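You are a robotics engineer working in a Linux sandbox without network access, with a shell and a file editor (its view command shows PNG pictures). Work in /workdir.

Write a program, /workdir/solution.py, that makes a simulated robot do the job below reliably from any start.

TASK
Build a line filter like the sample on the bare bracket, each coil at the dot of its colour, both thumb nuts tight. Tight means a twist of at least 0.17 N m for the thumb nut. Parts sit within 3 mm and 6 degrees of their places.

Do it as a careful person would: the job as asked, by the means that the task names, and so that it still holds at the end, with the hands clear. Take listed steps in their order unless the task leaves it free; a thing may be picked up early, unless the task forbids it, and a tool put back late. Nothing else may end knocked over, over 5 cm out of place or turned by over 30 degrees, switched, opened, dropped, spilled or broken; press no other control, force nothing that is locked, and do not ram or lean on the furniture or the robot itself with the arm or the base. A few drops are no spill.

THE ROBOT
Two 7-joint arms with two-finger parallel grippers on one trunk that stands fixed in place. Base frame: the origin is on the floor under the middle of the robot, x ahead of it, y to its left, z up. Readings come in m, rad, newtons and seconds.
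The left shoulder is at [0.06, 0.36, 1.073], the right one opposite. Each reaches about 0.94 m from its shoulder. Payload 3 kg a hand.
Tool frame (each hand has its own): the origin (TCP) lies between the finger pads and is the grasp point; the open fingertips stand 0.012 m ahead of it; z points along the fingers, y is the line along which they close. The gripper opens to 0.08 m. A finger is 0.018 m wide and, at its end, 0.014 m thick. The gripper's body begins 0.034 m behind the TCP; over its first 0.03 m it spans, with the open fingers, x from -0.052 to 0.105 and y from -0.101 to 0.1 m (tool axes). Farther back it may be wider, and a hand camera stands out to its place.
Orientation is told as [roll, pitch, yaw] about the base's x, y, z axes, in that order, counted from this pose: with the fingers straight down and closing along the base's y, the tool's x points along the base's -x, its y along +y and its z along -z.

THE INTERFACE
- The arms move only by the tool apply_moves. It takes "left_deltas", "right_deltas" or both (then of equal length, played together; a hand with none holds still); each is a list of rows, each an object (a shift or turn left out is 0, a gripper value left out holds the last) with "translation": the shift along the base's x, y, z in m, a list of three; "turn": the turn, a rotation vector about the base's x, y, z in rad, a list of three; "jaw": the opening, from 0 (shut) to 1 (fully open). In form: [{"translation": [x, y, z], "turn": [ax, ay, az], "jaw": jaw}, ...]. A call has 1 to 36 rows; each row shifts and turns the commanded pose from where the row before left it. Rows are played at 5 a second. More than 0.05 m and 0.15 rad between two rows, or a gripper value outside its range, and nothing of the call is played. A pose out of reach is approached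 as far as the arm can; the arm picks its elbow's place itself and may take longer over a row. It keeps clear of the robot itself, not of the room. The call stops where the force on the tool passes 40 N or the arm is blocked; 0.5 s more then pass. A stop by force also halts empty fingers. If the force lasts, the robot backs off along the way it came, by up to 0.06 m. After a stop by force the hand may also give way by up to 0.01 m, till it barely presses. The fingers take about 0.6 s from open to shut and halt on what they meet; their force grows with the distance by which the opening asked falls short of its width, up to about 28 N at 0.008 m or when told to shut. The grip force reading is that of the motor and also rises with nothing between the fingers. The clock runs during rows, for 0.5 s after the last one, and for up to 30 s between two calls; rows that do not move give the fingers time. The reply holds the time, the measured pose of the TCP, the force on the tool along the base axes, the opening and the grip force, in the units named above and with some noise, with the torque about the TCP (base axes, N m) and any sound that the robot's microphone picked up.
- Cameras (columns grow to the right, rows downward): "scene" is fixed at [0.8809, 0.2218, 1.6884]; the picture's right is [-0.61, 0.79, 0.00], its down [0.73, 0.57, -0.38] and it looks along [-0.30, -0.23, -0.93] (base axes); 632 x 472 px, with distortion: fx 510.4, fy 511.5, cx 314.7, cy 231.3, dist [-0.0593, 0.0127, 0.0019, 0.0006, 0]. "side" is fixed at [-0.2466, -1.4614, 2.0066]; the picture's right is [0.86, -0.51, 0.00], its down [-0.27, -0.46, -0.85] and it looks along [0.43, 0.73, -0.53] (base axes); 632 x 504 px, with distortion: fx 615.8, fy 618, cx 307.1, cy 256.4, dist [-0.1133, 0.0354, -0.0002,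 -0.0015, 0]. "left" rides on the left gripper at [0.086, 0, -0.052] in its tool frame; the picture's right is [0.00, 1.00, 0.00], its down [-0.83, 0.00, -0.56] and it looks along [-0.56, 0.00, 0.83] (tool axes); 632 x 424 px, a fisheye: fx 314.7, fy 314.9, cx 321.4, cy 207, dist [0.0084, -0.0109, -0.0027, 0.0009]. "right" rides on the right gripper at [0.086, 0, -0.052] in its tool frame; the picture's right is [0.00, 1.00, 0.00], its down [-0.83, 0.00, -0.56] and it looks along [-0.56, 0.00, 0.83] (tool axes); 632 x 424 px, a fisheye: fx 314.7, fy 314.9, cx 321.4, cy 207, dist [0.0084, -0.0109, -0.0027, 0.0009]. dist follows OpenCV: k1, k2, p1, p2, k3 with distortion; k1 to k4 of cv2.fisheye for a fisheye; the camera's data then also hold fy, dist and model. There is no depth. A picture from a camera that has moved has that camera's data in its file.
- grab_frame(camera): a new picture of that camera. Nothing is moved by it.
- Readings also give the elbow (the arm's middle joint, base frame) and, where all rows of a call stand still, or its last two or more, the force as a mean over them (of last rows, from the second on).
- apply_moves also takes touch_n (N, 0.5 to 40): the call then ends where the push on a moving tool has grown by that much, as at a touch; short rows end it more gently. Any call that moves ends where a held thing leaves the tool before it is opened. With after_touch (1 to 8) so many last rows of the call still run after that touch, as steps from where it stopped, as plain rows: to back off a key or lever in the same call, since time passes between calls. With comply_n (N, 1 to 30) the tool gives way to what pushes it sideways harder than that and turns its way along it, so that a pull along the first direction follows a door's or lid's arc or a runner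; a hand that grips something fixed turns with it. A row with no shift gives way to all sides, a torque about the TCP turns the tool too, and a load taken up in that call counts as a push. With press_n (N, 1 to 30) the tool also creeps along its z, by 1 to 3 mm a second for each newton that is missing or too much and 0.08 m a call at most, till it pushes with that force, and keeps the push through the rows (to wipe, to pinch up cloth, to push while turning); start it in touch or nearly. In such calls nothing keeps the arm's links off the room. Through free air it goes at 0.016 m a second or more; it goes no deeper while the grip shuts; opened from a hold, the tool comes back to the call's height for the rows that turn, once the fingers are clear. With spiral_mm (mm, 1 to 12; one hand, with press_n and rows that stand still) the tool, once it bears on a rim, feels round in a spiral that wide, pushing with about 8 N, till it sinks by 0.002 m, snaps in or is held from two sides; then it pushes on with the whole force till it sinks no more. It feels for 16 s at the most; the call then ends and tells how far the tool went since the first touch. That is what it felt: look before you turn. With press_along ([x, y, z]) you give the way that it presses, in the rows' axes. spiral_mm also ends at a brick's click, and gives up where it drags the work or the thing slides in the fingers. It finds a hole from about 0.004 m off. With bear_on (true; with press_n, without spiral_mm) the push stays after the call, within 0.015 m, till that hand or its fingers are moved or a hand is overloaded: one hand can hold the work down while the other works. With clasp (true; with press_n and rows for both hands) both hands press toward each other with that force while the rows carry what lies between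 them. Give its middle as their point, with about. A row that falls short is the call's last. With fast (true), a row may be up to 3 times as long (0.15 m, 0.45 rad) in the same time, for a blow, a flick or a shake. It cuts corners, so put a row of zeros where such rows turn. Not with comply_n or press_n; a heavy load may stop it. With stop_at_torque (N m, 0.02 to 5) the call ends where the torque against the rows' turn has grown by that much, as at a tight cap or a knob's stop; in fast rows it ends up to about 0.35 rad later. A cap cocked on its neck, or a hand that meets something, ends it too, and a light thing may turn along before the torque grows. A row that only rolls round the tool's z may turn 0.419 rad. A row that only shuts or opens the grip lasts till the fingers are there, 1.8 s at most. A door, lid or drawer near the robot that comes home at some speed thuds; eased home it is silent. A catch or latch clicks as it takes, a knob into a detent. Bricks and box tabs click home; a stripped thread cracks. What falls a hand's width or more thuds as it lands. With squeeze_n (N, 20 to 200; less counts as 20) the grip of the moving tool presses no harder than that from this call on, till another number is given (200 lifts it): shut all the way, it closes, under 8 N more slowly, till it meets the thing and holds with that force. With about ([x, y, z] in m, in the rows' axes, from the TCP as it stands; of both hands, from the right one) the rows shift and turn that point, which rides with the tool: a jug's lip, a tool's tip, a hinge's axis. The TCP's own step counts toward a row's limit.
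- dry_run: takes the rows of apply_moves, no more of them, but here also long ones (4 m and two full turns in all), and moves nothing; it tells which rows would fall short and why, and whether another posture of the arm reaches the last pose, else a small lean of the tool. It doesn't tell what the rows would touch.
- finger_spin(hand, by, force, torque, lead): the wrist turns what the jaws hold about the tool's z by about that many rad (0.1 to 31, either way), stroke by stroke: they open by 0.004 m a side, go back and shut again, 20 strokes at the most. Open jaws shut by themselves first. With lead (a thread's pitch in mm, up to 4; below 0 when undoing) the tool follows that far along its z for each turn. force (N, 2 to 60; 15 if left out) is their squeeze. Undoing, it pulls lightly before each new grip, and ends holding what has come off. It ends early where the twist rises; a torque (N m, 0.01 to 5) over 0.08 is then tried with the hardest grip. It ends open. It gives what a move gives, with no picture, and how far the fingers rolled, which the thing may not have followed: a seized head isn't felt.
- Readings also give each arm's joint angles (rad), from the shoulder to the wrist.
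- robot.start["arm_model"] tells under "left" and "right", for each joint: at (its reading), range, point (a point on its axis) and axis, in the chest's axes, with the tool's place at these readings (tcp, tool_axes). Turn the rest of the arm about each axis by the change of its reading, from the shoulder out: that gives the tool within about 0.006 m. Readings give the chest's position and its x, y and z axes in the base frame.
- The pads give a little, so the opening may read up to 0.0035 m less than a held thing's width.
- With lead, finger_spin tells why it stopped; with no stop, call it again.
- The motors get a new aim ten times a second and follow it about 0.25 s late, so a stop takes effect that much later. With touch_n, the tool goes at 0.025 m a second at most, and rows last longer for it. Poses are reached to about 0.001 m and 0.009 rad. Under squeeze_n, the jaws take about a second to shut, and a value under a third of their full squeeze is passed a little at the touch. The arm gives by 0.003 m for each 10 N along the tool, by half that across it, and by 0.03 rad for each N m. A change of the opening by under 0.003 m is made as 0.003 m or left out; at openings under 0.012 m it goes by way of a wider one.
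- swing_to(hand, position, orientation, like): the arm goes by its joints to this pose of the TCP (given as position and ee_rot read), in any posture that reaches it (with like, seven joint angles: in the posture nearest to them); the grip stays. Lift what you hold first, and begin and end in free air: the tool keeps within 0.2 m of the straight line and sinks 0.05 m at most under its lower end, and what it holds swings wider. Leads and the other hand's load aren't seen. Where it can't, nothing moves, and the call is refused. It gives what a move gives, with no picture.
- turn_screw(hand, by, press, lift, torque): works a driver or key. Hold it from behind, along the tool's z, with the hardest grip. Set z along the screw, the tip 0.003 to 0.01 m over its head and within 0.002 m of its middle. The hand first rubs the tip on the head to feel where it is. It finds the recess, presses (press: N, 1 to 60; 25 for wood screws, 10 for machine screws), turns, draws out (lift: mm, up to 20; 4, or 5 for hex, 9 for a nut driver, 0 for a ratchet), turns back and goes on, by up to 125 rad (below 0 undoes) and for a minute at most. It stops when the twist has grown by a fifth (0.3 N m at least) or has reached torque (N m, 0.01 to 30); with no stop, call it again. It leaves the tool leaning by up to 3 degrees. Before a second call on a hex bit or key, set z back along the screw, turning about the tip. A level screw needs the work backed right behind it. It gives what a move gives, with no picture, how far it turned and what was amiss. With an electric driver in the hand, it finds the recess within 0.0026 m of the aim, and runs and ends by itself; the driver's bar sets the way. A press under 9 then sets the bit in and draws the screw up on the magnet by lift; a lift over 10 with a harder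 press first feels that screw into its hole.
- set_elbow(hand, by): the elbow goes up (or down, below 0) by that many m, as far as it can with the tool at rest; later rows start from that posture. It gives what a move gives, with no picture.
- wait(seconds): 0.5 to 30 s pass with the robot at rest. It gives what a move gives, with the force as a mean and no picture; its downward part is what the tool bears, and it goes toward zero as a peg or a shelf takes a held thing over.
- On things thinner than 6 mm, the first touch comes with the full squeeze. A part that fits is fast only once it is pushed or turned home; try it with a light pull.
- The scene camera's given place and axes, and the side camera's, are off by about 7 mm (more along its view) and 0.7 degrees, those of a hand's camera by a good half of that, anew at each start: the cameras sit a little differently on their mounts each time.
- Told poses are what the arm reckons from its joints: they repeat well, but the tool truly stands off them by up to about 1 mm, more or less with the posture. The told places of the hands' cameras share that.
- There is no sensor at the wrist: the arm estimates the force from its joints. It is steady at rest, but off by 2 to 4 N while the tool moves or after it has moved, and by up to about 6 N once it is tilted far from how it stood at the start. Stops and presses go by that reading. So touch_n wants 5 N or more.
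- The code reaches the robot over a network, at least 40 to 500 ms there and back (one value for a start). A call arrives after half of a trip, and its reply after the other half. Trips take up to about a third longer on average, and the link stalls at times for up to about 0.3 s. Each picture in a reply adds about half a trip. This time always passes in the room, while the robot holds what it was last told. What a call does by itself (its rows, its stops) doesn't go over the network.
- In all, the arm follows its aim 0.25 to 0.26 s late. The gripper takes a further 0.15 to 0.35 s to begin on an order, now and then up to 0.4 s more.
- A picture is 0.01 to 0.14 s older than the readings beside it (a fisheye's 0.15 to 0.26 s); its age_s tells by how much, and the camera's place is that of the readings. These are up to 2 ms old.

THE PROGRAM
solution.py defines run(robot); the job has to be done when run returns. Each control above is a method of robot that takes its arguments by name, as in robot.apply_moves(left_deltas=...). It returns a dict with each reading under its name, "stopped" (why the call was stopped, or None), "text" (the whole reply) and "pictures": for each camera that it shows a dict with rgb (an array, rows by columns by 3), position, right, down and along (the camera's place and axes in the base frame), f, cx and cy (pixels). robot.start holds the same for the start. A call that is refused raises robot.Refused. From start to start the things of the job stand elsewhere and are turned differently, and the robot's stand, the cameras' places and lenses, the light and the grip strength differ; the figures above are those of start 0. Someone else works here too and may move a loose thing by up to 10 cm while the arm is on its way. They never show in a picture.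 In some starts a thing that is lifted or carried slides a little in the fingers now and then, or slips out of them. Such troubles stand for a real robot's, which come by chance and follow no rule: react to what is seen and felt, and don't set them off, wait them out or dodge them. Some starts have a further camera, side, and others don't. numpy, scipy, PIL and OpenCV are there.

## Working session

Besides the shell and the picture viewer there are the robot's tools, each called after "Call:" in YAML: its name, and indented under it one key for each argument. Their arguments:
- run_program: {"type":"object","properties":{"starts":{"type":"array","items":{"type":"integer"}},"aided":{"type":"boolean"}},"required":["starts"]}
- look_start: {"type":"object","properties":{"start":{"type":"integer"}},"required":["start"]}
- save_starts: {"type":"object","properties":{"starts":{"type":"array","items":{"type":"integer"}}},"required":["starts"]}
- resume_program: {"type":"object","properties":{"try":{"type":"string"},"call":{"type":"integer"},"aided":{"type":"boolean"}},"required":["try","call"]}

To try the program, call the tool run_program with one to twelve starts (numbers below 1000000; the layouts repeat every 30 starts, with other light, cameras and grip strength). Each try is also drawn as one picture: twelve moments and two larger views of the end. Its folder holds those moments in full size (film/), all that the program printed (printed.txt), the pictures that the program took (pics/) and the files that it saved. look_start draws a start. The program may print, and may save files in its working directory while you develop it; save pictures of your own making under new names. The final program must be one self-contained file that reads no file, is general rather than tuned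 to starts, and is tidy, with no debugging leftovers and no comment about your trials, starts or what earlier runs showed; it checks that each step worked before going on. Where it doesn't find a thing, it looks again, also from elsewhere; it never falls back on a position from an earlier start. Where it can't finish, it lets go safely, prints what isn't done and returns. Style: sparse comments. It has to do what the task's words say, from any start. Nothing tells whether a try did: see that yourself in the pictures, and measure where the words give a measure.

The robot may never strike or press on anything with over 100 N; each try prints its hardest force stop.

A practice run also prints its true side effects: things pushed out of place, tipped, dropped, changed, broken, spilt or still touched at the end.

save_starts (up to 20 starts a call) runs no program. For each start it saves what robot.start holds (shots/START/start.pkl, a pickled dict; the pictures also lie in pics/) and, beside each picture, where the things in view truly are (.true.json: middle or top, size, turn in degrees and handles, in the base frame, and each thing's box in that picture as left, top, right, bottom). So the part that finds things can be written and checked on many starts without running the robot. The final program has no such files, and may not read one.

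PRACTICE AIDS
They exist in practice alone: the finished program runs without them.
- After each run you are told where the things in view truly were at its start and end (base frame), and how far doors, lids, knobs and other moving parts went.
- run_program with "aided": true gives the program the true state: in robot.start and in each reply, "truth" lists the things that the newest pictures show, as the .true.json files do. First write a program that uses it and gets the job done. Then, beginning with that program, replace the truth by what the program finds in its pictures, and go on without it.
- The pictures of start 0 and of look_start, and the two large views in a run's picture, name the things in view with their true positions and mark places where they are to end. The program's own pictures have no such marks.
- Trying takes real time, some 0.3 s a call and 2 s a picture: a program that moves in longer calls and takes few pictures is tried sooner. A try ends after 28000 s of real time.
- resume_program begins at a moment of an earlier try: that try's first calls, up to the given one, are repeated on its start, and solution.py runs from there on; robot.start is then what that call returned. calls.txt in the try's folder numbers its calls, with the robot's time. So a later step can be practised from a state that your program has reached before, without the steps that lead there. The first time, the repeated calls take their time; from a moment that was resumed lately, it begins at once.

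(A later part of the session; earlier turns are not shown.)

```bash
cd /workdir/dev; cat src/60_job.py
```

```text
# ---------------------------------------------------------------- the job

ORDER = ('core', 'red coil', 'green coil', 'yoke', 'strap', 'first nut', 'second nut')
SURVEY = [(0, 0.3, 0.32, 0.72), (0, -0.3, 0.36, 0.72), (-1.4, 0.55, 0.3, 0.7), (1.4, 0.55, 0.3, 0.7)]
SURVEY_LINES = [(0.29, -0.08), (0.17, 0.04), (0.41, -0.19)]
PECKS = [np.vstack([[0, 0], ring(radius, corners=count)]) * MM for radius, count in ((0, 1), (0.5, 4), (1, 8))]
LOAD_SHIFTS = [(0, [0, 0, 0, 0, 0, 0], 0), (0, [0, 0, MM, 0, 0.2, 0], 0.03), (0, [0, MM, MM, 0.2, 0, 0], 0.04),
               (5 * MM, [MM, 0, 6 * MM, 0, 0, 0], 0.04), (0, [8 * MM, 0, MM, 0, 0, 0], 0.05),
               (4 * MM, [4 * MM, 0, 7 * MM, 0, 0.25, 0], 0.08)]
PITCH = 0.8
NUT_GRIP = 14.5 * MM
TIGHT = 0.17
Fit = namedtuple('Fit', 'merit score count T')


class Job:
    def __init__(self, robot):
        self.robot = robot
        self.hands = [Hand(robot, 'left'), Hand(robot, 'right')]
        self.things = make_things()
        self.bracket, self.core = self.things['bracket'], self.things['core']
        self.built = []
        self.red_side = 0
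        self.bare, self.informed = np.zeros(GRID.shape[:2], bool), False
        self.doubts, self.bad_spots, self.bad_grips, self.clutter = [], [], [], []

    def others(self, *but):
        return [(t.shape, t.T) for t in self.things.values() if t.T is not None and t not in but]

    def room(self, *but, mounted=()):
        """What stands on the bench but for some things, and with others already in their places."""
        return Room([apply(T, shape.skin) for shape, T in self.others(*but)] + self.clutter
                    + [thing.cloud(self.bracket.T @ seat) for thing in mounted for seat in self.seats(thing)])

    def seats(self, thing):
        """The thing's places in the bracket's frame."""
        if thing.round:
            taken = [apply(inv(self.bracket.T), t.T[:3, 3])[0] for t in self.built if t.round and t is not thing]
            spots = [(x, 89) for x in (-STUD_X, STUD_X) if all(x * other < 0 for other in taken)]
        else:
            spots = [{'core': (0, SEAT_Z), 'yoke': (0, 72), 'strap': (0, 80), 'red coil': (self.red_side * LEG_X, 30),
                      'green coil': (-self.red_side * LEG_X, 30)}[thing.name]]
        return [pose([x * MM, 0, z * MM]) for x, z in spots]

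    def goals(self, thing):
        on_core = 'coil' in thing.name and self.core in self.built
        base = self.bracket.T
        if on_core:
            base = pose(self.core.T[:3, 3] - SEAT_Z * MM * Z, (yaw_of(base) + wrap(yaw_of(self.core.T) - yaw_of(base), np.pi)) * Z)
        return [base @ seat @ S for seat in self.seats(thing) for S in thing.twins]

    def in_place(self, thing, height=2.5 * MM):
        for goal in self.goals(thing):
            off = apply(thing.T, thing.middle) - apply(goal, thing.middle)
            turn = norm(rotvec(thing.T @ inv(goal)))
            if norm(off[:2]) < 2.2 * MM and abs(off[2]) < height and turn < (5 + 4 * thing.round) * DEG:
                return True
        return False

    # ------------------------------------------------------------ moving about

    def clear_height(self, hand, T, gap, room):
        """The lowest height at which the hand and its load pass safely at T."""
        points = np.vstack([hand.hull(T, gap), apply(T, pads(gap / 2)), apply(T, pads(0))])
        if hand.load:
            points = np.vstack([points, hand.load.cloud(T @ hand.held)])
        loose = [t.cloud()[:, 2].max() for t in self.things.values() if t.grips and t.T is not None and t not in self.built]
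        floor = min(max([BENCH + 0.03, *loose]), BENCH + 0.062)
        return T[2, 3] + 0.012 - min(room.headroom(points)[2], points[:, 2].min() - floor)

    def travel(self, hand, T, jaw=None):
        """Takes the hand to T, low over the bench but over everything on it."""
        for other in self.hands:
            if other is not hand and T is not hand.rest:
                self.park(other)
        stride = 0.025 if hand.load else 0.04
        room, way = self.room(), [hand.aim, *hand.between(hand.aim, T, stride)]
        gap = max(hand.gap, jaw or 0)
        need = maximum_filter1d([self.clear_height(hand, P, gap, room) for P in way], 3)
        need = np.maximum(need, [P[2, 3] for P in way])
        need = np.minimum(np.maximum.accumulate(need), np.maximum.accumulate(need[::-1])[::-1])
        way = [shifted(P, (z - P[2, 3]) * Z) for P, z in zip(way, need)]
        hand.go(*way, way[-1], stride=1.1 * stride, jaw=jaw)
        if not hand.is_at(T):
            hand.ease(T)

    def park(self, hand):
        if not hand.is_at(hand.rest, 0.02, 0.2):
            self.travel(hand, hand.rest)
        hand.raise_elbow()

    # ------------------------------------------------------------ looking

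    def survey(self, hand, y):
        views = []
        for heading, pitch, distance, x in SURVEY:
            hand.move(camera_on([x, y, BENCH], distance, heading, pitch), jaw=OPEN)
            views.append(hand.look())
        hand.go(hand.rest)
        hand.raise_elbow()
        if not hand.calibrated:
            portrait = copy.copy(views[0])
            portrait.rgb, portrait.fields = np.median([view.rgb for view in views], 0).astype(np.uint8), {}
            hand.mount, hand.bench, hand.calibrated = calibrate(views, portrait, (0.7, y))
        return views

    def take_stock(self):
        """Looks over the bench, again from elsewhere while anything is missing or unsure."""
        groups = []
        if self.built and self.built[-1].name == 'yoke':
            self.built.pop()  # it lies loose on the core and may have been jolted
        for lines in SURVEY_LINES:
            groups += [self.survey(hand, y) for hand, y in zip(self.hands, lines)]
            overview = Overview(groups)
            self.bare |= bare_bench(groups, CORNER, SIZE)
            if self.locate(overview) and all(hand.calibrated for hand in self.hands):
                break
        if self.bracket.T is None or not self.red_side:
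            raise Trouble('the bracket with its two dots is not to be seen')
        self.bare |= Room([self.bracket.cloud()]).occupied(GRID)
        self.informed = True

    def doubt(self, thing, T):
        """What speaks against a pose: it proved wrong before, is far from the last one, on clutter, or taken."""
        count = min(2, sum(thing.lies_alike(T, other, 0.01, 0.7) for shape, other in self.doubts if shape is thing.shape))
        middle, others = apply(T, thing.middle), self.others(thing)
        if thing.last is not None:
            count += norm(middle[:2] - thing.last[:2]) > 0.15
            under = Room([thing.cloud(T)]).occupied(GRID)
            count += self.bare[under].sum() < 0.4 * under.sum()
        inner = 0.8 * thinned(thing.cloud(T), 100) + 0.2 * middle
        return 0.12 * count + any(shape.contains(apply(inv(P), inner)).mean() > 0.4 for shape, P in others)

    def locate(self, overview):
        """Brings the poses of the loose things up to date; tells whether all are sure."""
        def consider(thing, fits, least, enough=1):
            for merit, T in fits:
                if merit > merits[thing]:
                    merit -= self.doubt(thing, T)
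                if merit > merits[thing]:
                    merits[thing], best[thing] = merit, T
                if merit > enough:
                    break
            thing.T = best[thing] if merits[thing] > least else None

        def level(thing, poses):
            return (overview.confirm(thing, T, self.others(thing)) for T in poses)

        loose = [t for t in self.things.values() if t not in self.built]
        merits, best, before = dict.fromkeys(loose, 0), {}, self.bracket.T
        for thing in [t for t in loose if t.T is not None]:
            place = apply(thing.T, thing.middle)
            consider(thing, level(thing, [thing.T]), 0.45)
            if thing.T is None and thing.last is None:
                thing.last = place
        for upright, least in ((True, 0.5), (False, 0.38)):
            for thing in [t for t in loose if t.T is None or t.last is not None]:
                consider(thing, level(thing, self.guesses(thing, overview, upright)), least)
        for thing in [t for t in loose if t.grips and t.last is not None and merits[t] < 0.55]:
            if merits[thing] < 0.47 or self.room(thing).occupied(thing.cloud()).any():
                merits[thing] = 0
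                consider(thing, self.fallen(thing, overview, [best[thing]] if thing in best else []), 0.3, 0.65)
        self.orient(overview, before)
        return self.red_side != 0 and min(merits.values()) > 0.42

    def orient(self, overview, before):
        """Turns the sample and the bracket the right way round by their dots; what is built follows the bracket."""
        for thing in [self.things['sample']] + [self.bracket] * (not self.built):
            if thing.T is not None:
                ways = [thing.T, thing.T @ HALF_TURN]
                contrasts = [overview.dot_contrast(T, self.others(thing)) for T in ways]
                thing.T, contrast = ways[np.abs(contrasts).argmax()], max(contrasts, key=abs)
                if thing is self.bracket:
                    self.red_side = np.sign(contrast) * (abs(contrast) > 0.2)
        if self.built and self.bracket.T is None:
            self.bracket.T = before
        elif self.built:
            if abs(wrap(yaw_of(self.bracket.T) - yaw_of(before))) > np.pi / 2:
                self.bracket.T = self.bracket.T @ HALF_TURN
            for thing in self.built:
                thing.T = self.bracket.T @ inv(before) @ thing.T

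    def guesses(self, thing, overview, upright):
        """Poses worth checking for a thing: upright on the bench, or else on its side or on the bracket."""
        room = self.room(thing, *self.built) if thing is self.bracket else self.room(thing)
        poses = []
        for rest in thing.rests[:1] if upright else thing.rests[1:]:
            period = 0.01 if thing.spins(rest) else np.pi * (1 if rest[2, 2] > 0.9 else 2)
            near = [T for T in overview.candidates(thing.shape, rest, period, 40)
                    if (room.gaps(thing.cloud(T))[:, 0] < -3 * MM).mean() < 0.35]
            poses += near[:12 if thing.grips else 2]
        if thing.grips and not upright and self.bracket.T is not None:
            poses += [shifted(self.bracket.T @ seat, lift * Z) for seat in self.seats(thing)
                      for lift in ((0, 2.5 * MM, 5 * MM) if thing.round else (0,))]
        return poses

    def fallen(self, thing, overview, likely):
        """Fits for a thing that may lie at any tilt, to the edges that the other things do not account for."""
        room, known = self.room(thing), self.others(thing)
        overview = overview.without(known)
        for T in likely:
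            yield overview.confirm(thing, T, known)
        for T in likely + overview.strewn(thing, room, 120):
            merit, T = overview.confirm(thing, T, known, tilted=True)
            flat = room.settled(thing, T)
            if merit > 0.3 and thing.lies_alike(T, flat, 5 * MM, 0.45):
                yield overview.confirm(thing, flat, known)
            if room.occupied(thing.cloud(T)).any():
                yield merit - 0.07, T

    def fit_near(self, view, thing, start, hand, spans, rise=0):
        """Fits a thing within one of the spans (mm) of start; returns its edges' support and count, and the pose."""
        others = self.others(thing) + ([(hand.load.shape, view.tool @ hand.held)] if hand.load else [])
        drop = hand.bench - thing.cloud(start)[:, 2].min()
        start = shifted(start, drop * Z) if abs(drop) < 4 * MM else start
        frame, fits = thing.frame(start), []
        for span in np.multiply(spans, MM):
            turn = 0 if thing.spins(start) else span / thing.radius
            T = search([view], thing.shape, start, frame, [span, span, rise, 0, 0, turn], others)
            T = refine([view], thing.shape, T, frame, [2 * MM, 2 * MM, 0.35 * MM + rise / 2, 1e-4, 1e-4, 0.03], others)
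            score, count = edge_score([view], thing.shape, T, others)
            moved = norm((thing.cloud(T) - thing.cloud(start))[:, :2], axis=1).mean()
            fits.append((score * (count >= 25) - 0.025 * max(0, moved / MM - 1), score, count, T))
        return Fit(*max(fits, key=lambda fit: fit[0]))

    def refit(self, view, thing, hand, spans, least, rise=0):
        """Corrects the pose of a thing; tells whether the picture bears it out."""
        fit = self.fit_near(view, thing, thing.T, hand, spans, rise)
        if fit.merit < least:
            return False
        change = fit.T @ inv(thing.T)
        for part in [thing, *self.built] if thing is self.bracket else [thing]:
            part.T = change @ part.T
        return True

    def other_way_up(self, view, thing, hand):
        """Whether the picture shows the thing turned over rather than as it is taken to lie."""
        over = thing.T @ pose(thing.middle) @ pose(turn=np.pi * X) @ pose(-thing.middle)
        if abs(thing.uprightness(over) - thing.uprightness(thing.T)) < 1:
            return False
        same, other = (self.fit_near(view, thing, T, hand, (2, 5)) for T in (thing.T, over))
        return (other.score - 0.25) * other.count > 1.1 * (same.score - 0.25) * same.count

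    def refit_load(self, view, hand):
        """Measures how the load sits in the fingers, where it may have slid or turned."""
        shape, T, others = hand.load.shape, view.tool @ hand.held, self.others()
        fits, scores = [], []
        for sunk, span, doubt in LOAD_SHIFTS:
            guess = search([view], shape, shifted(T, -sunk * Z), view.tool, span, others)
            fits.append(refine([view], shape, guess, view.tool, [MM, 0.5 * MM, MM, 0.01, 0.02, 0.01], others))
            scores.append(edge_score([view], shape, fits[-1], others)[0] - doubt)
        if max(scores) < 0.4:
            raise Trouble(f'it is not clear how the {hand.load.name} sits in the fingers')
        hand.held = inv(view.tool) @ fits[np.argmax(scores)]

    def look_at_bracket(self, hand, T):
        """Measures the bracket, and the load, from beside the tool pose T."""
        room, poses = self.room(), []
        height = self.clear_height(hand, T, hand.gap, room)
        for x, y in ((-30, 40), (0, 45), (-30, 0), (0, 0)):
            pair = [shifted(T, (T[:3, :3] @ [x, side, 0]) * [MM, MM, 0]) for side in {y, -y}]
            for P in sorted(pair, key=lambda P: -P[0, 3]):
                poses.append(shifted(P, (max(height, self.clear_height(hand, P, hand.gap, room)) - P[2, 3]) * Z))
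        for P in [P for P in poses if hand.reaches(P)][:2]:
            self.travel(hand, P)
            view = hand.look()
            if hand.load:
                self.refit_load(view, hand)
            if self.refit(view, self.bracket, hand, (2, 6), 0.36):
                return view
        raise Trouble('the bracket is not where it was')

    def in_sight(self, thing, T):
< truncated lines 274-308 >
... hand = grip.hand
        self.look_at(thing, hand, thing.T @ grip.take, grip.opening)
        take = thing.T @ grip.take
        closing = (thing.T @ grip.tool)[:3, 1]
        up = Z - closing[2] * closing
        self.bad_grips.append((hand, take))
        thing.last = take[:3, 3]
        self.bare |= Room([thing.cloud()]).occupied(GRID)
        try:
            hand.ease(shifted(take, 0.05 * Z))
            hand.ease(shifted(take, 0.018 * up))
            hand.ease(take, 4 * MM)
        except Trouble:
            self.note_clutter(take[:3, 3])
            raise
        if hand.set_jaw(0) or not -3.6 * MM < hand.gap - grip.width < 1.5 * MM:
            raise Trouble(f'the fingers got no good hold on the {thing.name}')
        self.bad_grips.pop()
        hand.load, hand.held = thing, inv(grip.tool)
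        hand.held[:3, 3] += (inv(hand.T) @ thing.T @ grip.tool)[:3, 3] * [1, 0, 1]
        thing.T = None
        hand.go(shifted(take, 0.015 * Z), stride=5 * MM)

    def let_go(self, hand, T):
        """Opens the fingers on a load that rests at T."""
        hand.load.T, hand.load = T, None
        hand.set_jaw(hand.gap + (7 if hand.gap > 25 * MM else 9) * MM)

    def free_spots(self, thing, T, room):
        """Spots of bare bench with space for the thing, the nearest to T first."""
        space = distance_transform_edt(self.bare) * CELL
        spots = GRID[::14, ::14][space[::14, ::14] > 0.6 * thing.radius + 0.015]
        spots = [spot for spot in spots[room.gaps(spots)[:, 2] > -MM] if spot[0] < 0.86
                 and all(norm(spot[:2] - bad[:2]) > 0.05 for bad in self.bad_spots)]
        return sorted(spots, key=lambda spot: norm(spot[:2] - T[:2, 3]))

    def set_down(self, hand, goal, tipped, slack=8 * MM):
        """Lowers the load to the bench in the tipped pose, from where it comes to lie as at goal."""
        tool = tipped @ inv(hand.held)
        self.bad_spots.append(apply(goal, hand.load.middle))
        self.travel(hand, shifted(tool, 0.03 * Z))
        hand.move(shifted(tool, -2 * MM * Z), stride=2.5 * MM, touch_n=7)
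        if hand.T[2, 3] > tool[2, 3] + slack:
            raise Trouble(f'the {hand.load.name} touched down too early')
        self.bad_spots.pop()
        self.let_go(hand, goal)
        hand.go(shifted(hand.aim, 0.03 * Z), stride=0.01)

    def relay(self, thing, way):
        self.pick(thing, way.grip)
        self.set_down(way.grip.hand, way.goal, way.tipped)

    def put_aside(self, hand):
        """Sets the load down on the nearest free spot, level if that can be done."""
        thing, room = hand.load, self.room()
        now = hand.T @ hand.held
        hanging = pose(turn=tool_axes(heading_and_lean(hand.T)[0])) @ hand.held
        for turned in (thing.levelled(now), hanging):
            for spot, yaw in itertools.product(self.free_spots(thing, now, room), (0, 0.8, -0.8, 1.6, -1.6)):
                goal = thing.laid(pose(turn=yaw * Z) @ turned, spot)
                tool = lifted_clear(goal @ inv(hand.held), hand.gap)
                if stands_free(thing, goal, room) and room.cost(hand, tool, hand.gap + 0.01) < 2:
                    return self.set_down(hand, goal, tool @ hand.held, np.inf)
        raise Trouble(f'there is no free spot for the {thing.name}')

    def drag(self, thing):
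        """Slides a thing that cannot be gripped to where it can; tells whether there was a way to."""
        room = self.room(thing)
        drag = best_drag(thing, self.hands, room, self.free_spots(thing, thing.T, room))
        if not drag.hand:
            return False
        hand, start = drag.hand, inv(thing.T) @ drag.start
        self.look_at(thing, hand, drag.start, 0)
        hand.ease(shifted(thing.T @ start, 0.05 * Z))
        hand.ease(shifted(thing.T @ start, 4 * MM * Z))
        hand.move(shifted(hand.aim, -0.01 * Z), stride=MM, touch_n=6)
        hand.move(shifted(hand.aim, drag.way), stride=2 * MM, press_n=7, press_along=[0, 0, -1])
        thing.T, thing.last = drag.end, hand.T[:3, 3]
        hand.go(shifted(hand.T, 0.025 * Z), stride=0.01)
        self.informed = False
        return True

    # ------------------------------------------------------------ mounting

    def feel_in(self, hand, seat, entry, pecks):
        """Taps about the expected spot until the load sinks past its entry; tells whether it did."""
        depth = min(2.5 * MM, entry - 2 * MM)
        span = hand.load.shape.skin[:, 0].max() * 0.8
        points = apply(hand.held, [-span * X, span * X])
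        hand.go(shifted(seat, (hand.aim[2, 3] - seat[2, 3]) * Z), stride=0.015)
        touched = hand.move(shifted(seat, (entry + 2.5 * MM) * Z), stride=5 * MM, touch_n=8)
        if touched and hand.T[2, 3] > seat[2, 3] + entry + 5 * MM:
            return False
        for offset in pecks:
            above = shifted(seat, [*offset, entry + 2.5 * MM])
            hand.move(above)
            hand.settle(above, points, 0.25 * MM)
            hand.move(shifted(hand.aim, -(depth + 4 * MM) * Z), stride=1.5 * MM, touch_n=6)
            if hand.T[2, 3] < seat[2, 3] + entry - depth + 0.5 * MM:
                return True
        return False

    def lower(self, hand, z):
        """Lowers the load until it rests; tells whether that is at height z."""
        for _ in range(3):
            hand.move(shifted(hand.aim, (z - hand.aim[2, 3] - MM) * Z), stride=2 * MM, touch_n=10)
            if hand.T[2, 3] < z + 2 * MM:
                return True
            hand.go(shifted(hand.T, 2 * MM * Z))
        return False

    def mount(self, hand, goal):
        """Puts the load in its place."""
        thing = hand.load
        entry = {'core': 4.6, 'coil': 42, 'yoke': 0, 'strap': 13.4, 'nut': 10.4}[thing.name.split()[-1]] * MM
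        for pecks in PECKS:
            view = self.look_at_bracket(hand, goal @ inv(hand.held))
            if 'coil' in thing.name:
                self.refit(view, self.core, hand, (1, 2), 0.35)
            goal = min(self.goals(thing), key=lambda T: norm(rotvec(T @ inv(goal))) + 20 * norm((T - goal)[:3, 3]))
            seat = goal @ inv(hand.held)
            if self.room().headroom(hand.hull(seat, hand.gap + 7 * MM))[0] < -3 * MM or hand.spare(seat)[0] < 0:
                raise Trouble(f'the {thing.name} sits too askew in the fingers')
            if self.feel_in(hand, seat, entry, pecks) and self.lower(hand, seat[2, 3] + 5.5 * MM * thing.round):
                break
        else:
            raise Trouble(f'the {thing.name} does not go into its place')
        self.let_go(hand, shifted(goal, 5.2 * MM * thing.round * Z))
        if thing.round:
            return self.screw_down(thing, hand)
        hand.go(shifted(hand.aim, 0.03 * Z), stride=0.01)
        self.built.append(thing)
        try:
            view = self.look_at_bracket(hand, hand.aim)
        finally:
            self.built.pop()
        if not (self.refit(view, thing, hand, (1.5, 3), 0.25) and self.in_place(thing)):
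            raise Trouble(f'the {thing.name} is not seen in its place')
        self.built.append(thing)

    def centre_on(self, nut, hand):
        """Sets the open jaws round a nut on its stud; returns how far that has yet to go down."""
        if not self.refit(hand.look(), nut, hand, (3,), 0.36, rise=3 * MM):
            raise Trouble(f'the {nut.name} is not seen on its stud')
        T = pose(nut.T[:3, 3] + NUT_GRIP * Z, tool_axes(heading_and_lean(hand.aim)[0]))
        hand.move(T)
        hand.settle(T, [0 * Z], 0.4 * MM)
        return nut.T[2, 3] - self.goals(nut)[0][2, 3]

    def twist(self, hand):
        """Turns the nut on with the hardest grip, but not so far as to turn the bracket; returns the twist taken."""
        def turn():
            hand.move(pose(hand.aim[:3, 3], Rotation.from_rotvec(-0.075 * Z).as_matrix() @ hand.aim[:3, :3]))
            return hand.twist

        idle = np.mean([turn() for _ in range(7)])
        hand.set_jaw(0)
        loaded, most = [turn(), turn()], 0
        while len(loaded) < 14 and most < 1.55 * TIGHT:
            loaded.append(turn())
            most = max(most, np.mean(loaded[-3:]) - idle)
        hand.set_jaw(34 * MM)
        return most

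    def screw_down(self, nut, hand):
        self.centre_on(nut, hand)
        for _ in range(5):
            reply = hand.read(self.robot.finger_spin(hand=hand.side, by=31, lead=PITCH, torque=0.25))
            nut.T = shifted(nut.T, -reply['fingers rolled'] / (2 * np.pi) * PITCH * MM * Z)
            if self.centre_on(nut, hand) < 1.5 * MM and reply['stopped']:
                break
        else:
            raise Trouble(f'the {nut.name} does not run down')
        for _ in range(4):
            hand.go(pose(hand.aim[:3, 3], tool_axes(hand.wrist_middle(hand.aim) + 0.8)))
            self.centre_on(nut, hand)
            if self.twist(hand) > 1.4 * TIGHT:
                break
        else:
            raise Trouble(f'the {nut.name} is not tight')
        hand.go(shifted(hand.aim, 0.03 * Z), stride=0.01)
        self.built.append(nut)

    def return_to(self, nut):
        """Takes up the work on a nut that sits on its stud."""
        room = self.room(nut)
        grips = usable(grips_on(nut, nut.T, self.hands, [0]), nut.T, room)
        if not grips:
            raise Trouble(f'no hand reaches the {nut.name}')
        hand, take = grips[0].hand, nut.T @ grips[0].take
        self.look_at(nut, hand, take, grips[0].opening)
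        hand.ease(nut.T @ grips[0].take)
        self.screw_down(nut, hand)

    # ------------------------------------------------------------ deciding

    def grips_for(self, thing, room, leans=LEANS):
        """The grips for a thing as it lies, with those like one that failed put back."""
        def failures(grip):
            take = thing.T @ grip.take
            return sum(hand is grip.hand and norm((T - take)[:3, 3]) < 0.015 and norm(rotvec(T @ inv(take))) < 0.3
                       for hand, T in self.bad_grips)

        grips = [grip._replace(cost=grip.cost + 2 * failures(grip)) for grip in best_grips(thing, self.hands, room, leans)]
        return sorted(grips, key=lambda grip: grip.cost)

    def layover(self, thing, grips, room):
        """The best way to set a thing down handier: upright, or else ready to be turned further."""
        spots, better = self.free_spots(thing, thing.T, room), []
        for rest in sorted(thing.rests, key=thing.uprightness, reverse=True):
            T = shifted(rest, [0.7, 0, BENCH])
            if thing.uprightness(rest) < thing.uprightness(thing.T) - 0.6:
                break
            elif better:
                leaning = grips_on(thing, T, self.hands, LEANS)
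                onward = [way.grip._replace(cost=way.cost) for goal in better for way in ways_down(thing, leaning, goal)[:24]]
            else:
                onward = onward_grips(thing, T, self.goals(thing), self.hands, room)
            best = best_layover(thing, ways_down(thing, grips, rest), onward, rest, spots[:60], room)
            if best.grip:
                return best
            better += [rest] * bool(onward)
        return Transfer()

    def fetch_ahead(self, thing, earlier):
        """Moves a part that mounting the earlier ones would put out of reach; tells whether it did."""
        later, then = self.room(thing, *earlier, mounted=earlier), np.inf
        for leans in ([0], LEANS):
            then = min([then, *[grip.cost for grip in self.grips_for(thing, later, leans)]])
            if then < 5:
                return False
        room = self.room(thing)
        grips = self.grips_for(thing, room)
        if grips and grips[0].cost < then - 0.7:
            way = self.layover(thing, grips, self.room(thing, mounted=[t for t in earlier if not t.round]))
            if way.grip:
                self.relay(thing, way)
                return True
        return not grips and np.isinf(then) and self.drag(thing)

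    def advance(self, thing):
        """Mounts the thing, or brings it to where and how it can be mounted from."""
        if thing.T is None:
            raise Trouble(f'the {thing.name} is not to be found')
        if thing.round and self.in_place(thing, 7 * MM):
            return self.return_to(thing)
        if self.in_place(thing):
            return self.built.append(thing)
        room, goals = self.room(thing), self.goals(thing)
        for leans in ([0], LEANS):
            grips = self.grips_for(thing, room, leans)
            direct = best_transfer(grips, goals, room, steepest=0.02 if thing.round else 0.3)
            if direct.cost < 2.5:
                break
        cost = direct.cost + 5 * (thing.uprightness(thing.T) < np.cos(2 * DEG))
        layover = self.layover(thing, grips, room) if cost > 3 else Transfer()
        if layover.cost + 1 < cost:
            self.relay(thing, layover)
        elif direct.grip:
            self.pick(thing, direct.grip)
            self.mount(direct.grip.hand, direct.goal)
        elif not self.drag(thing):
            self.doubts.append((thing.shape, thing.T))
            raise Trouble(f'no hand can get at the {thing.name}')

    def stand_back(self):
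        """Sets down what the hands hold and parks them."""
        for hand in self.hands:
            hand.read(self.robot.wait(seconds=0.5))
            if hand.load and hand.gap > 6 * MM:
                self.put_aside(hand)
            elif hand.gap < OPEN - 8 * MM and not hand.is_at(hand.rest, 0.02, 0.2):
                hand.load = None
                hand.set_jaw(hand.gap + 8 * MM)
        for hand in self.hands:
            self.park(hand)

    def step(self):
        waiting = [self.things[name] for name in ORDER if self.things[name] not in self.built]
        for k, thing in enumerate(waiting):
            if k and thing.T is not None and self.fetch_ahead(thing, waiting[:k]):
                return
        self.advance(waiting[0])

    def build(self):
        """Works step by step; after a trouble it clears the hands and looks over the bench again."""
        troubles = Counter()
        for _ in range(60):
            try:
                if not self.informed:
                    if self.bracket.T is not None:
                        self.stand_back()
                    self.take_stock()
                self.step()
            except (Trouble, self.robot.Refused) as trouble:
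                print(f'Trouble: {trouble}')
                troubles[str(trouble)] += 1
                self.informed = False
            if len(self.built) == len(ORDER) or troubles.total() > 20 or max(troubles.values(), default=0) > 5:
                break


def run(robot):
    job = Job(robot)
    job.build()
    try:
        job.stand_back()
    except (Trouble, robot.Refused) as trouble:
        print(f'The hands could not be parked: {trouble}')
    missing = [name for name in ORDER if job.things[name] not in job.built]
    print('Not mounted: ' + ', '.join(missing) if missing else 'The filter is built and both nuts are tight.')
```

```bash
cd /workdir/dev; cat src/10_geometry.py src/20_shapes.py src/25_things.py
```

```text
"""Builds a line filter on the bare bracket: core, coils, yoke, clamp strap, thumb nuts."""
import copy
import itertools
from collections import Counter, namedtuple

import cv2
import numpy as np
from numpy.linalg import inv, norm
from scipy.fft import fft2, ifft2
from scipy.ndimage import distance_transform_edt, maximum_filter, maximum_filter1d
from scipy.optimize import least_squares
from scipy.spatial.transform import Rotation

MM = 1e-3
DEG = np.pi / 180
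BENCH = 0.76
X, Y, Z = np.eye(3)
DOWN = np.diag([-1.0, 1.0, -1.0])
HALF_TURN = np.diag([-1.0, -1.0, 1.0, 1.0])


class Trouble(Exception):
    """A step did not work."""


# ---------------------------------------------------------------- poses

def pose(p=(0, 0, 0), turn=(0, 0, 0)):
    """A 4 x 4 pose from a place and a rotation matrix or vector."""
    T = np.eye(4)
    T[:3, :3] = turn if np.ndim(turn) == 2 else Rotation.from_rotvec(turn).as_matrix()
    T[:3, 3] = p
    return T


def apply(T, points):
    return np.asarray(points) @ T[:3, :3].T + T[:3, 3]


def shifted(T, by):
    return pose(by) @ T


def rotvec(R):
    return Rotation.from_matrix(R[:3, :3]).as_rotvec()


def wrap(angle, period=2 * np.pi):
    return (angle + period / 2) % period - period / 2


def yaw_of(T):
    return np.arctan2(T[1, 0], T[0, 0])


def tool_axes(heading, lean=(0, 0, 0)):
    """Fingers down, turned by heading about the vertical and then leant over."""
    return (Rotation.from_rotvec(lean) * Rotation.from_rotvec(heading * Z)).as_matrix() @ DOWN


def lean_of(T):
    return np.arccos(np.clip(-T[2, 2], -1, 1))


def heading_and_lean(T):
    axis = np.cross(-Z, T[:3, 2])
    lean = axis / max(norm(axis), 1e-9) * lean_of(T)
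    return yaw_of(Rotation.from_rotvec(-lean).as_matrix() @ T[:3, :3] @ DOWN), lean


# ---------------------------------------------------------------- shapes (drawn in mm)

def rect(width, depth, x=0.0, y=0.0):
    return np.array([[-1, -1], [1, -1], [1, 1], [-1, 1]]) * [width / 2, depth / 2] + [x, y]


def ring(radius, x=0.0, y=0.0, corners=24):
    a = np.arange(corners) * 2 * np.pi / corners
    return np.stack([x + radius * np.cos(a), y + radius * np.sin(a)], 1)


class Shape:
    """Upright convex prisms, with points sampled along their edges and over their faces."""

    def __init__(self):
        self.solids, self.rounds = [], []
        self.edges = np.zeros((0, 6))
        self.skin = np.zeros((0, 3))
        self.tones = np.zeros(0, str)

    def line(self, a, b, step=2.0):
        a, b = np.array(a, float), np.array(b, float)
        count = max(1, round(norm(b - a) / step))
        points = a + np.outer((np.arange(count) + 0.5) / count, b - a)
        along = np.tile((b - a) / norm(b - a), (count, 1))
        self.edges = np.vstack([self.edges, np.hstack([points * MM, along])])

    def loop(self, outline, z, step=2.0):
        for a, b in zip(outline, np.roll(outline, -1, 0)):
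            self.line([*a, z], [*b, z], step)

    def solid(self, outline, z0, z1, tone=''):
        side = np.roll(outline, -1, 0) - outline
        normals = np.stack([side[:, 1], -side[:, 0], 0 * side[:, 0]], 1) / norm(side, axis=1)[:, None]
        offsets = (normals[:, :2] * outline).sum(1)
        self.solids.append((np.vstack([normals, Z, -Z]), np.r_[offsets, z1, -z0] * MM))

        def spread(lo, hi):
            return np.linspace(lo, hi, int((hi - lo) / 4) + 2)

        rim = np.vstack([a + np.outer(spread(0, norm(d))[:-1], d / norm(d)) for a, d in zip(outline, side)])
        grid = np.array(list(itertools.product(*map(spread, outline.min(0), outline.max(0)))))
        grid = grid[(grid @ normals[:, :2].T < offsets - 1).all(1)]
        layers = [(rim, z) for z in spread(z0, z1)] + [(grid, z0), (grid, z1)]
        skin = np.vstack([np.c_[points, np.full(len(points), z)] for points, z in layers])
        self.skin = np.vstack([self.skin, skin * MM])
        self.tones = np.r_[self.tones, [tone] * len(skin)]

    def prism(self, outline, z0, z1, tone='', step=2.0):
        self.solid(outline, z0, z1, tone)
        self.loop(outline, z0, step)
        self.loop(outline, z1, step)
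        for corner in outline:
            self.line([*corner, z0], [*corner, z1], step)

    def barrel(self, radius, x, z0, z1, tone=''):
        self.solid(ring(radius, x), z0, z1, tone)
        self.rounds.append(np.array([radius, x, 0, z0, z1]) * MM)

    def outline(self, eye):
        """Edge points and directions, with the flanks of round parts as seen from eye."""
        edges = [self.edges]
        for radius, x, y, z0, z1 in self.rounds:
            toward = np.arctan2(eye[1] - y, eye[0] - x)
            aside = np.arccos(min(radius / np.hypot(eye[0] - x, eye[1] - y), 1))
            for a in (toward - aside, toward + aside):
                edges += [[x + radius * np.cos(a), y + radius * np.sin(a), z, *Z]
                          for z in np.arange(z0 + 1.5 * MM, z1 - MM, 2 * MM)]
        return np.vstack(edges)

    def contains(self, points):
        return np.any([(points @ normals.T < offsets).all(1) for normals, offsets in self.solids], 0)

    def hides(self, points, eye, grow=-0.08 * MM):
        hidden = np.zeros(len(points), bool)
        for normals, offsets in self.solids:
            rate = normals @ (eye - points).T
            at = (offsets[:, None] + grow - normals @ points.T) / np.where(abs(rate) < 1e-12, 1e-12, rate)
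            entering = rate < -1e-12
            hidden |= np.where(entering, at, 0).max(0).clip(0) < np.where(entering, 1, at).min(0).clip(None, 1)
        return hidden


SEAT_Z = 16
STUD_X = 51.2
STUD_TOP = 99.4
LEG_X = 24
DOT_Y = -32


def bracket_shape():
    s = Shape()
    s.prism(rect(150.3, 84.2), 0, 12.8, 'board', 4)
    s.solid(rect(147, 81), 12.8, 13.9)
    s.solid(rect(124, 32), 13.9, 15.7)
    s.loop(rect(124.2, 31.9), 15.7, 4)
    s.loop(rect(65.6, 25.5), 20.6, 4)
    for k in (-1, 1):
        s.solid(rect(69, 1.8, 0, k * 13.7), SEAT_Z, 20.5)
        s.solid(rect(1.8, 29, k * 33.8, 0), SEAT_Z, 20.5)
        s.prism(ring(5.05, 0, k * STUD_X, 6)[::-1, ::-1], 15.7, 85.5, step=5)
        s.barrel(2.5, k * STUD_X, 85.5, STUD_TOP - 1)
        s.loop(ring(1.5, k * STUD_X, 0, 8), STUD_TOP)
        s.loop(ring(6, k * LEG_X, DOT_Y, 16), 14)
    return s


def core_shape():
    s = Shape()
    s.solid(rect(62, 22), 0, 14, 'iron')
    s.loop(rect(62.2, 22), 0)
    s.loop(rect(34, 22), 14)
    for k in (-1, 1):
        s.solid(rect(14, 22, k * LEG_X), 0, 56, 'iron')
        s.loop(rect(14.1, 22, k * 24.07), 56)
        for y in (-11, 11):
            s.line([k * 31, y, 0], [k * 31, y, 56])
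            s.line([k * 17, y, 14], [k * 17, y, 56])
    return s


def coil_shape(colour):
    s = Shape()
    bends = rect(20.4, 28.4)
    tape = np.vstack([bend + np.roll(ring(5, corners=12), -6 - 3 * k, 0)[:4] for k, bend in enumerate(bends)])
    s.solid(tape, 7.8, 32.2, colour)
    s.solid(0.97 * tape, 1.5, 38.5)
    s.rounds += [np.array([5, *bend, 7.8, 32.2]) * MM for bend in bends]
    s.loop(tape, 7.8, 3)
    s.loop(tape, 32.2, 3)
    for z0, z1, face in ((0, 1.5, 0), (38.5, 40, 40)):
        s.solid(rect(32, 40), z0, z1)
        s.loop(rect(15, 23), face, 1.2)
        for k in (-1, 1):
            s.line([k * 16.1, -17, face], [k * 16.1, 17, face])
            s.line([-13, k * 20.1, face], [13, k * 20.1, face])
    return s


def yoke_shape():
    s = Shape()
    s.prism(rect(62.25, 22), 0, 14, 'iron')
    return s


def strap_shape():
    s = Shape()
    s.solid(rect(122, 29), 6, 9, 'steel')
    s.loop(rect(122.35, 29), 9, 3)
    s.loop(rect(121.4, 28.4), 6, 3)
    for k in (-1, 1):
        s.solid(rect(72, 2, 0, k * 13.5), 0, 6, 'steel')
        s.line([-36, k * 14.5, 0], [36, k * 14.5, 0], 4)
        s.line([-36, k * 12.5, 0], [36, k * 12.5, 0], 4)
        for z in (6, 9):
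            s.loop(ring(3.3, k * STUD_X, 0, 20), z)
    return s


def nut_shape():
    s = Shape()
    s.barrel(12.1, 0, 4.1, 13, 'brass')
    s.barrel(6.4, 0, 0, 4.1, 'brass')
    for radius, z in ((12.2, 4.1), (12.2, 13), (6.5, 0), (6.5, 4), (2.8, 0), (2.8, 13)):
        s.loop(ring(radius, corners=36 if radius > 10 else 16), z)
    return s


def finger_shape(gap):
    s = Shape()
    for k in (-1, 1):
        s.solid(rect(20, 15, 0, k * (gap / MM / 2 + 7.5)), -7, 11)
        s.solid(rect(22, 27, 0, k * (gap / MM / 2 + 13.5)), -37, -7)
    return s


def pad_shape(gap):
    """The sharp edges of the black finger pads."""
    s = Shape()
    for k in (-1, 1):
        y = k * gap / MM / 2
        s.line([9, y + k * 9.52, -3.4], [9, y + k * 9.52, 7.3], 1)
        s.line([7, y + k * 9.0, -5.4], [-7, y + k * 9.0, -5.4], 1.4)
        s.line([-9, y + k * 7.5, -5.6], [-9, y + k * 3.5, -5.6], 0.8)
        s.line([9, y + k * 7.5, 9.4], [9, y + k * 3.5, 9.4], 0.8)
    return s


def sample_shape():
    s = bracket_shape()
    s.solid(rect(62, 22), SEAT_Z, 86)
    for x in (-LEG_X, LEG_X):
        s.solid(rect(32, 40, x), 30, 70)
    s.solid(rect(122, 29), 86, 89)
    s.loop(rect(80, 29), 89, 4)
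    for x in (-STUD_X, STUD_X):
        s.barrel(12, x, 93.5, 102, 'brass')
        s.loop(ring(12, x), 102)
    s.solid(rect(82, 14, 0, 31), 14, 135)
    return s


class Thing:
    """A shape with its pose.

    grips: (point in mm, closing direction, width in mm); twins: the turns that leave it the same;
    falls: the turns that lay it on its other sides.
    """

    def __init__(self, name, shape, grips=(), twins=(), falls=()):
        self.name, self.shape = name, shape
        self.round = 'nut' in name
        self.middle = (shape.skin.min(0) + shape.skin.max(0)) / 2
        self.radius = norm(shape.skin - self.middle, axis=1).max()
        self.twins = [pose(self.middle) @ pose(turn=np.multiply(turn, DEG)) @ pose(-self.middle)
                      for turn in (0 * Z, *twins)]
        self.rests = [self.laid(pose(turn=np.multiply(turn, DEG)), 0 * Z) for turn in (0 * Z, *falls)]
        self.grips = []
        for (point, axis, width), S in itertools.product(grips, self.twins):
            point, axis = apply(S, np.multiply(point, MM)), S[:3, :3] @ axis
            if not any(np.allclose(point, p) and abs(axis @ a) > 0.999 for p, a, _ in self.grips):
                self.grips.append((point, axis, width * MM))
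        self.T = self.last = None

    def cloud(self, T=None):
        return apply(self.T if T is None else T, self.shape.skin)

    def frame(self, T):
        return pose(apply(T, self.middle))

    def spins(self, T):
        """Whether a turn about the vertical makes no difference."""
        return self.round and abs(T[2, 2]) > 0.9

    def uprightness(self, T):
        return max((T @ S)[2, 2] for S in self.twins)

    def tipped(self, T, turn):
        """T tipped up over its lowest edge, or None unless the thing would surely fall back from there."""
        points = self.cloud(T) - self.cloud(T).mean(0)
        turns = Rotation.from_rotvec(np.outer(np.linspace(0, 1 + 0.15 / (norm(turn) + 1e-9), 20), turn))
        if (np.diff((turns.as_matrix()[:, 2] @ points.T).min(1)) > 0).any():
            return None
        tipped = pose(turn=turn) @ T
        low = self.cloud(tipped)[:, 2] < self.cloud(tipped)[:, 2].min() + 0.1 * MM
        foot = np.r_[self.cloud(T)[low, :2].mean(0), self.cloud(T)[:, 2].min()]
        return shifted(tipped, foot - self.cloud(tipped)[low].mean(0))

    def tilts(self):
        """Poses at all tilts in which the thing may come to lie, a few mm apart."""
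        corners = np.array(list(itertools.product((-1, 1), repeat=3))) * np.ptp(self.shape.skin, axis=0) / 2
        poses, heights = [], np.full((1, 8), np.inf)
        for T in self.rests + [pose(turn=R) for R in Rotation.random(3000, 0).as_matrix()]:
            if (corners @ T[2, :3]).max() < 0.045 and abs(heights - corners @ T[2, :3]).max(1).min() > 4 * MM:
                poses.append(self.laid(T, 0 * Z))
                heights = np.vstack([heights, *[corners @ (T @ S)[2, :3] for S in self.twins]])
        return poses

    def lies_alike(self, T, other, near, angle):
        return (norm(apply(T, self.middle) - apply(other, self.middle)) < near
                and min(norm(rotvec(T @ S @ inv(other))) for S in self.twins) < angle)

    def levelled(self, T):
        """T turned about the thing's middle into the nearest of the ways that it rests."""
        ups = np.array([T[:3, :3] @ (rest @ S)[2, :3] for rest in self.rests for S in self.twins])
        turn = Rotation.align_vectors([Z], [ups[ups[:, 2].argmax()]])[0].as_matrix()
        return self.frame(T) @ pose(turn=turn) @ inv(self.frame(T)) @ T

    def laid(self, T, spot):
        """The pose turned like T that stands on the spot."""
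        return shifted(T, spot - np.r_[apply(T, self.middle)[:2], self.cloud(T)[:, 2].min()])


def make_things():
    half_turns = [180 * Z, 180 * X, 180 * Y]
    coil = dict(grips=[((0, 0, 40), Y, 40), ((0, 0, 40), X, 32), ((12, 0, 36), Y, 40), ((0, 15, 36), X, 32),
                       ((12, 0, 20), Z, 40), ((0, 16, 20), Z, 40)],
                twins=half_turns, falls=[90 * X, 90 * Y])
    nut = dict(shape=nut_shape(), grips=[((0, 0, 14.5), Y, 24)],
               twins=[a * Z for a in range(15, 360, 15)], falls=[180 * X, 90 * X])
    things = [
        Thing('sample', sample_shape()),
        Thing('bracket', bracket_shape()),
        Thing('red coil', coil_shape('red'), **coil),
        Thing('green coil', coil_shape('green'), **coil),
        Thing('first nut', **nut),
        Thing('second nut', **nut),
        Thing('core', core_shape(), twins=[180 * Z], falls=[90 * X, 90 * Y, 180 * X],
              grips=[((22.5, 0, 52), Y, 22), ((0, 0, 50), X, 62), ((0, 8, 44), X, 62), ((25, 0, 6), Y, 22),
                     ((0, 8, 7), Z, 14)]),
        Thing('strap', strap_shape(), twins=[180 * Z], falls=[180 * X],
              grips=[((x, 0, 13), Y, 29) for x in (0, 26, 50)]),
        Thing('yoke', yoke_shape(), twins=half_turns, falls=[90 * X, 90 * Y],
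              grips=[((0, 0, 14), Y, 22), ((18, 0, 14), Y, 22), ((0, 0, 14), X, 62), ((0, 10, 12), X, 62),
                     ((0, 10, 7), Z, 14)])]
    return {thing.name: thing for thing in things}
```

```bash
cd /workdir/dev; sed -n 272,312p src/60_job.py; cat src/40_hand.py
```

```text
    def in_sight(self, thing, T):
        """The share of the thing that nothing hides from the camera of a hand at T."""
        points, eye = thinned(thing.cloud(), 100), (T @ CAMERA)[:3, 3]
        hidden = [shape.hides(apply(inv(P), points), apply(inv(P), eye)) for shape, P in self.others(thing)]
        return 1 - np.any(hidden, 0).mean()

    def look_at(self, thing, hand, tool, jaw):
        """Measures a loose thing, from over the tool pose if it shows from there; the hand ends over that pose."""
        if hand.elbow_out() > 0.8:
            self.park(hand)
        over = vantage = shifted(tool, 0.05 * Z)
        if self.in_sight(thing, over) < 0.65:
            room, middle, heading = self.room(), apply(thing.T, thing.middle), heading_and_lean(tool)[0]
            poses = [camera_on(middle, 0.2, heading + turn * DEG, pitch) for pitch in (0.3, 0, 0.6)
                     for turn in sorted(range(-180, 180, 30), key=abs)]
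            poses = [over, *[P for P in poses if room.cost(hand, P, max(jaw, 0.04)) < 0.9]]
            vantage = max(poses, key=lambda P: min(self.in_sight(thing, P), 0.85))
        self.travel(hand, vantage, jaw or 0.06)
        view = hand.look()
        if not self.refit(view, thing, hand, (2, 5, 12), 0.3) or self.other_way_up(view, thing, hand):
            self.doubts.append((thing.shape, thing.T))
            raise Trouble(f'the {thing.name} does not lie where and how it was taken to')
        if vantage is not over or not jaw:
            self.travel(hand, over, jaw)

    # ------------------------------------------------------------ picking and setting down

    def note_clutter(self, place):
        """From now on counts as an obstacle what is neither bare bench nor a known thing beside or beyond a place."""
        unknown = np.uint8(~self.bare & ~self.room().occupied(GRID))
        unknown = cv2.dilate(cv2.erode(unknown, np.ones((13, 13))), np.ones((9, 9))) > 0
        near = (norm(GRID - place, axis=2) < 0.16) & (GRID[..., 0] > place[0] - 0.02)
        self.clutter.append(GRID[unknown & near] + 0.04 * Z)

    def pick(self, thing, grip):
        hand = grip.hand
        self.look_at(thing, hand, thing.T @ grip.take, grip.opening)
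        take = thing.T @ grip.take
        closing = (thing.T @ grip.tool)[:3, 1]
        up = Z - closing[2] * closing
# ---------------------------------------------------------------- the hands

OPEN = 0.08
ARM_LENGTH = 0.719


def box_skin(*spans):
    """Points on the faces of a box given by its three spans in mm."""
    grid = np.stack(np.meshgrid(*[np.linspace(a, b, int((b - a) / 6) + 2) for a, b in spans]), -1).reshape(-1, 3)
    return np.unique(grid[((grid == grid.min(0)) | (grid == grid.max(0))).any(1)], axis=0) * MM


PAD = box_skin((-9, 9), (0, 14), (-7, 12))
SHANK = np.vstack([box_skin((-10.5, 10.5), (6, 21), (-16, -7)), box_skin((-10.5, 10.5), (6, 27), (-36, -16))])
HOUSING = np.vstack([box_skin((-17, 17), (-100, 100), (-46, -34)), box_skin((-24, 24), (-103, 103), (-80, -46)),
                     box_skin((-55, -27), (-19, 19), (-85, -45)), box_skin((-55, 55), (-55, 55), (-135, -105))])
HAND_CAMERA = np.vstack([box_skin((82, 102), (-16, 16), (-60, -49)), box_skin((72, 111), (-16, 16), (-85, -60)),
                         box_skin((48, 72), (-16, 16), (-90, -73))])
FOREARM = np.array([(x, y, -70 * np.sqrt(1 - (y / 110) ** 2 - (min(x, 0) / 110) ** 2))
                    for x in range(-48, 200, 8) for y in range(-96, 97, 8)]) * MM


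def pads(gap):
    return np.vstack([(PAD + gap / 2 * Y) * [1, k, 1] for k in (-1, 1)])


def gripper(T, gap):
    """Points on the gripper, all but the pads lowered by a margin."""
    shanks = [(SHANK + gap / 2 * Y) * [1, k, 1] for k in (-1, 1)]
    return np.vstack([apply(T, pads(gap)), apply(T, np.vstack([*shanks, HOUSING, HAND_CAMERA])) - 2.5 * MM * Z])


class Hand:
    def __init__(self, robot, side):
        self.robot, self.side = robot, side
        self.sign = 1 if side == 'left' else -1
        self.shoulder = np.add(robot.start['chest position'], robot.start['arm_model'][side]['point'][0])
        self.rest = pose([0.42, 0.5 * self.sign, 1.0], DOWN)
        self.mount, self.bench, self.calibrated = np.zeros(6), BENCH, False
        self.aim = None
        self.load = self.held = None
        self.read(robot.start)
        self.posture = self.joints

    def read(self, reply):
        turn = Rotation.from_euler('xyz', reply[self.side + '_ee_rot']).as_matrix() @ DOWN
        self.T = pose(reply[self.side + '_position'], turn)
        self.gap = reply[self.side + '_finger_gap']
        self.twist = reply[self.side + '_moment'][2]
        self.joints = list(reply[self.side + '_joint angles'])
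        if self.aim is None or reply['stopped'] or not self.is_at(self.aim, 2.5 * MM, 0.02):
            self.aim = self.T
        return reply

    def is_at(self, T, near=3 * MM, angle=0.03):
        return norm(self.T[:3, 3] - T[:3, 3]) < near and norm(rotvec(self.T @ inv(T))) < angle

    def wrist_middle(self, T):
        """The heading at which the last joint stands in the middle of its range."""
        reach = T[:3, 3] - 0.207 * T[:3, 2] - self.shoulder
        return np.arctan2(reach[1], reach[0]) - self.sign * np.pi / 4

    def wrist(self, T):
        """Where the forearm ends."""
        point = T[:3, 3] - 0.207 * T[:3, 2]
        inward = np.cross(T[:3, 2], np.cross(self.shoulder - point, T[:3, 2]))
        return point + 0.088 * inward / norm(inward)

    def spare(self, T):
        """How much arm length (m) and wrist turn (rad) is left over at this pose."""
        return (ARM_LENGTH - norm(self.wrist(T) - self.shoulder),
                2.86 - abs(wrap(heading_and_lean(T)[0] - self.wrist_middle(T))))

    def reaches(self, T):
        length, turn = self.spare(T)
        outward = (T[:2, 3] - self.shoulder[:2]) / norm(T[:2, 3] - self.shoulder[:2])
        return length > 4 * MM and turn > 0.25 and T[:2, 2] @ outward > -0.3

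    def hull(self, T, gap):
        """Points on the gripper and under the forearm."""
        wrist = self.wrist(T)
        along = (self.shoulder - wrist) / norm(self.shoulder - wrist)
        return np.vstack([gripper(T, gap), wrist + FOREARM @ [along, np.cross(Z, along), Z] - 2.5 * MM * Z])

    def between(self, start, end, stride=0.04):
        """Poses from start to end that turn the wrist the way its range allows."""
        (h0, lean0), (h1, lean1) = heading_and_lean(start), heading_and_lean(end)
        if abs(wrap(h1 - h0)) < 0.2:
            h1 = h0 + wrap(h1 - h0)
        else:
            h0, h1 = (m + wrap(h - m) for h, m in ((h0, self.wrist_middle(start)), (h1, self.wrist_middle(end))))
        way = end[:3, 3] - start[:3, 3]
        count = int(max(norm(way) / stride, (abs(h1 - h0) + norm(lean1 - lean0)) / 0.14)) + 1
        return [pose(start[:3, 3] + t * way, tool_axes(h0 + t * (h1 - h0), lean0 + t * (lean1 - lean0)))
                for t in np.arange(1, count + 1) / count]

    def play(self, rows, **options):
        """Plays the rows; returns why they were stopped, or None."""
        for first in range(0, len(rows), 36):
            reply = self.robot.apply_moves(**{self.side + '_deltas': rows[first:first + 36]}, **options)
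            if reply['stopped']:
                break
        self.read(reply)
        if self.load:
            self.load.last = self.T[:3, 3]
        if self.load and (self.gap < 6 * MM or 'left the tool' in (reply['stopped'] or '')):
            lost, self.load = self.load, None
            raise Trouble(f'the {lost.name} slipped out of the fingers')
        return reply['stopped']

    def move(self, *stations, stride=0.04, jaw=None, **options):
        poses = [T for a, b in zip([self.aim, *stations], stations) for T in self.between(a, b, stride)]
        rows = [{'translation': (b - a)[:3, 3].tolist(), 'turn': rotvec(b @ inv(a)).tolist()}
                for a, b in zip([self.aim, *poses], poses)]
        if jaw is not None:
            rows[0]['jaw'] = min(jaw / OPEN, 1.0)
        self.aim = poses[-1]
        return self.play(rows, **options)

    def go(self, *stations, **options):
        stopped = self.move(*stations, **options)
        if not stopped and not self.is_at(stations[-1]):
            stopped = self.move(stations[-1], stride=0.01)
        if stopped or not self.is_at(stations[-1], 5 * MM, 0.05):
            raise Trouble(f'the {self.side} hand did not get through')

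    def ease(self, T, stride=5 * MM):
        """Goes gently to T, where nothing should be in the way."""
        for _ in range(2):
            self.move(T, stride=stride, touch_n=9)
            if self.is_at(T):
                return
        raise Trouble(f'something is in the way of the {self.side} hand')

    def elbow_out(self):
        """How far the elbow has wandered to the side."""
        return abs(self.joints[2])

    def raise_elbow(self):
        """Gives the arm, at rest, the posture that it began with."""
        if self.elbow_out() > 0.35:
            self.read(self.robot.swing_to(hand=self.side, position=self.rest[:3, 3].tolist(),
                                          orientation=[0, 0, 0], like=self.posture))

    def set_jaw(self, gap):
        return self.play([{'jaw': min(gap / OPEN, 1.0)}])

    def settle(self, T, points, near):
        """Nudges the hand until points that ride with it (tool frame) lie level within near of where T has them."""
        for attempt in range(6):
            errors = apply(T, points) - apply(self.T, points)
            if norm(errors[:, :2], axis=1).max() < near * (1 + attempt / 5):
                break
            turn = rotvec(T @ inv(self.T))
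            turn *= 0.7 * (abs(turn) > [0.007, 0.007, 0.003])
            shift = 0.7 * errors.mean(0) - np.cross(turn, self.T[:3, :3] @ np.mean(points, 0))
            aim = pose(self.aim[:3, 3] + shift, Rotation.from_rotvec(turn).as_matrix() @ self.aim[:3, :3])
            self.move(shifted(aim, 2 * MM * Z), aim)

    def look(self):
        self.read(self.robot.wait(seconds=0.5))
        picture = self.robot.grab_frame(camera=self.side)['pictures'][self.side]
        return View(picture, self.T[:3, 3], self.gap, self.mount)


def camera_on(target, distance, heading, pitch):
    """The tool pose that has the target in the middle of the picture."""
    camera = pose(turn=tool_axes(heading, pitch * np.array([-np.sin(heading), np.cos(heading), 0]))) @ CAMERA
    return pose(np.array(target) - distance * camera[:3, 2], camera[:3, :3]) @ inv(CAMERA)
```

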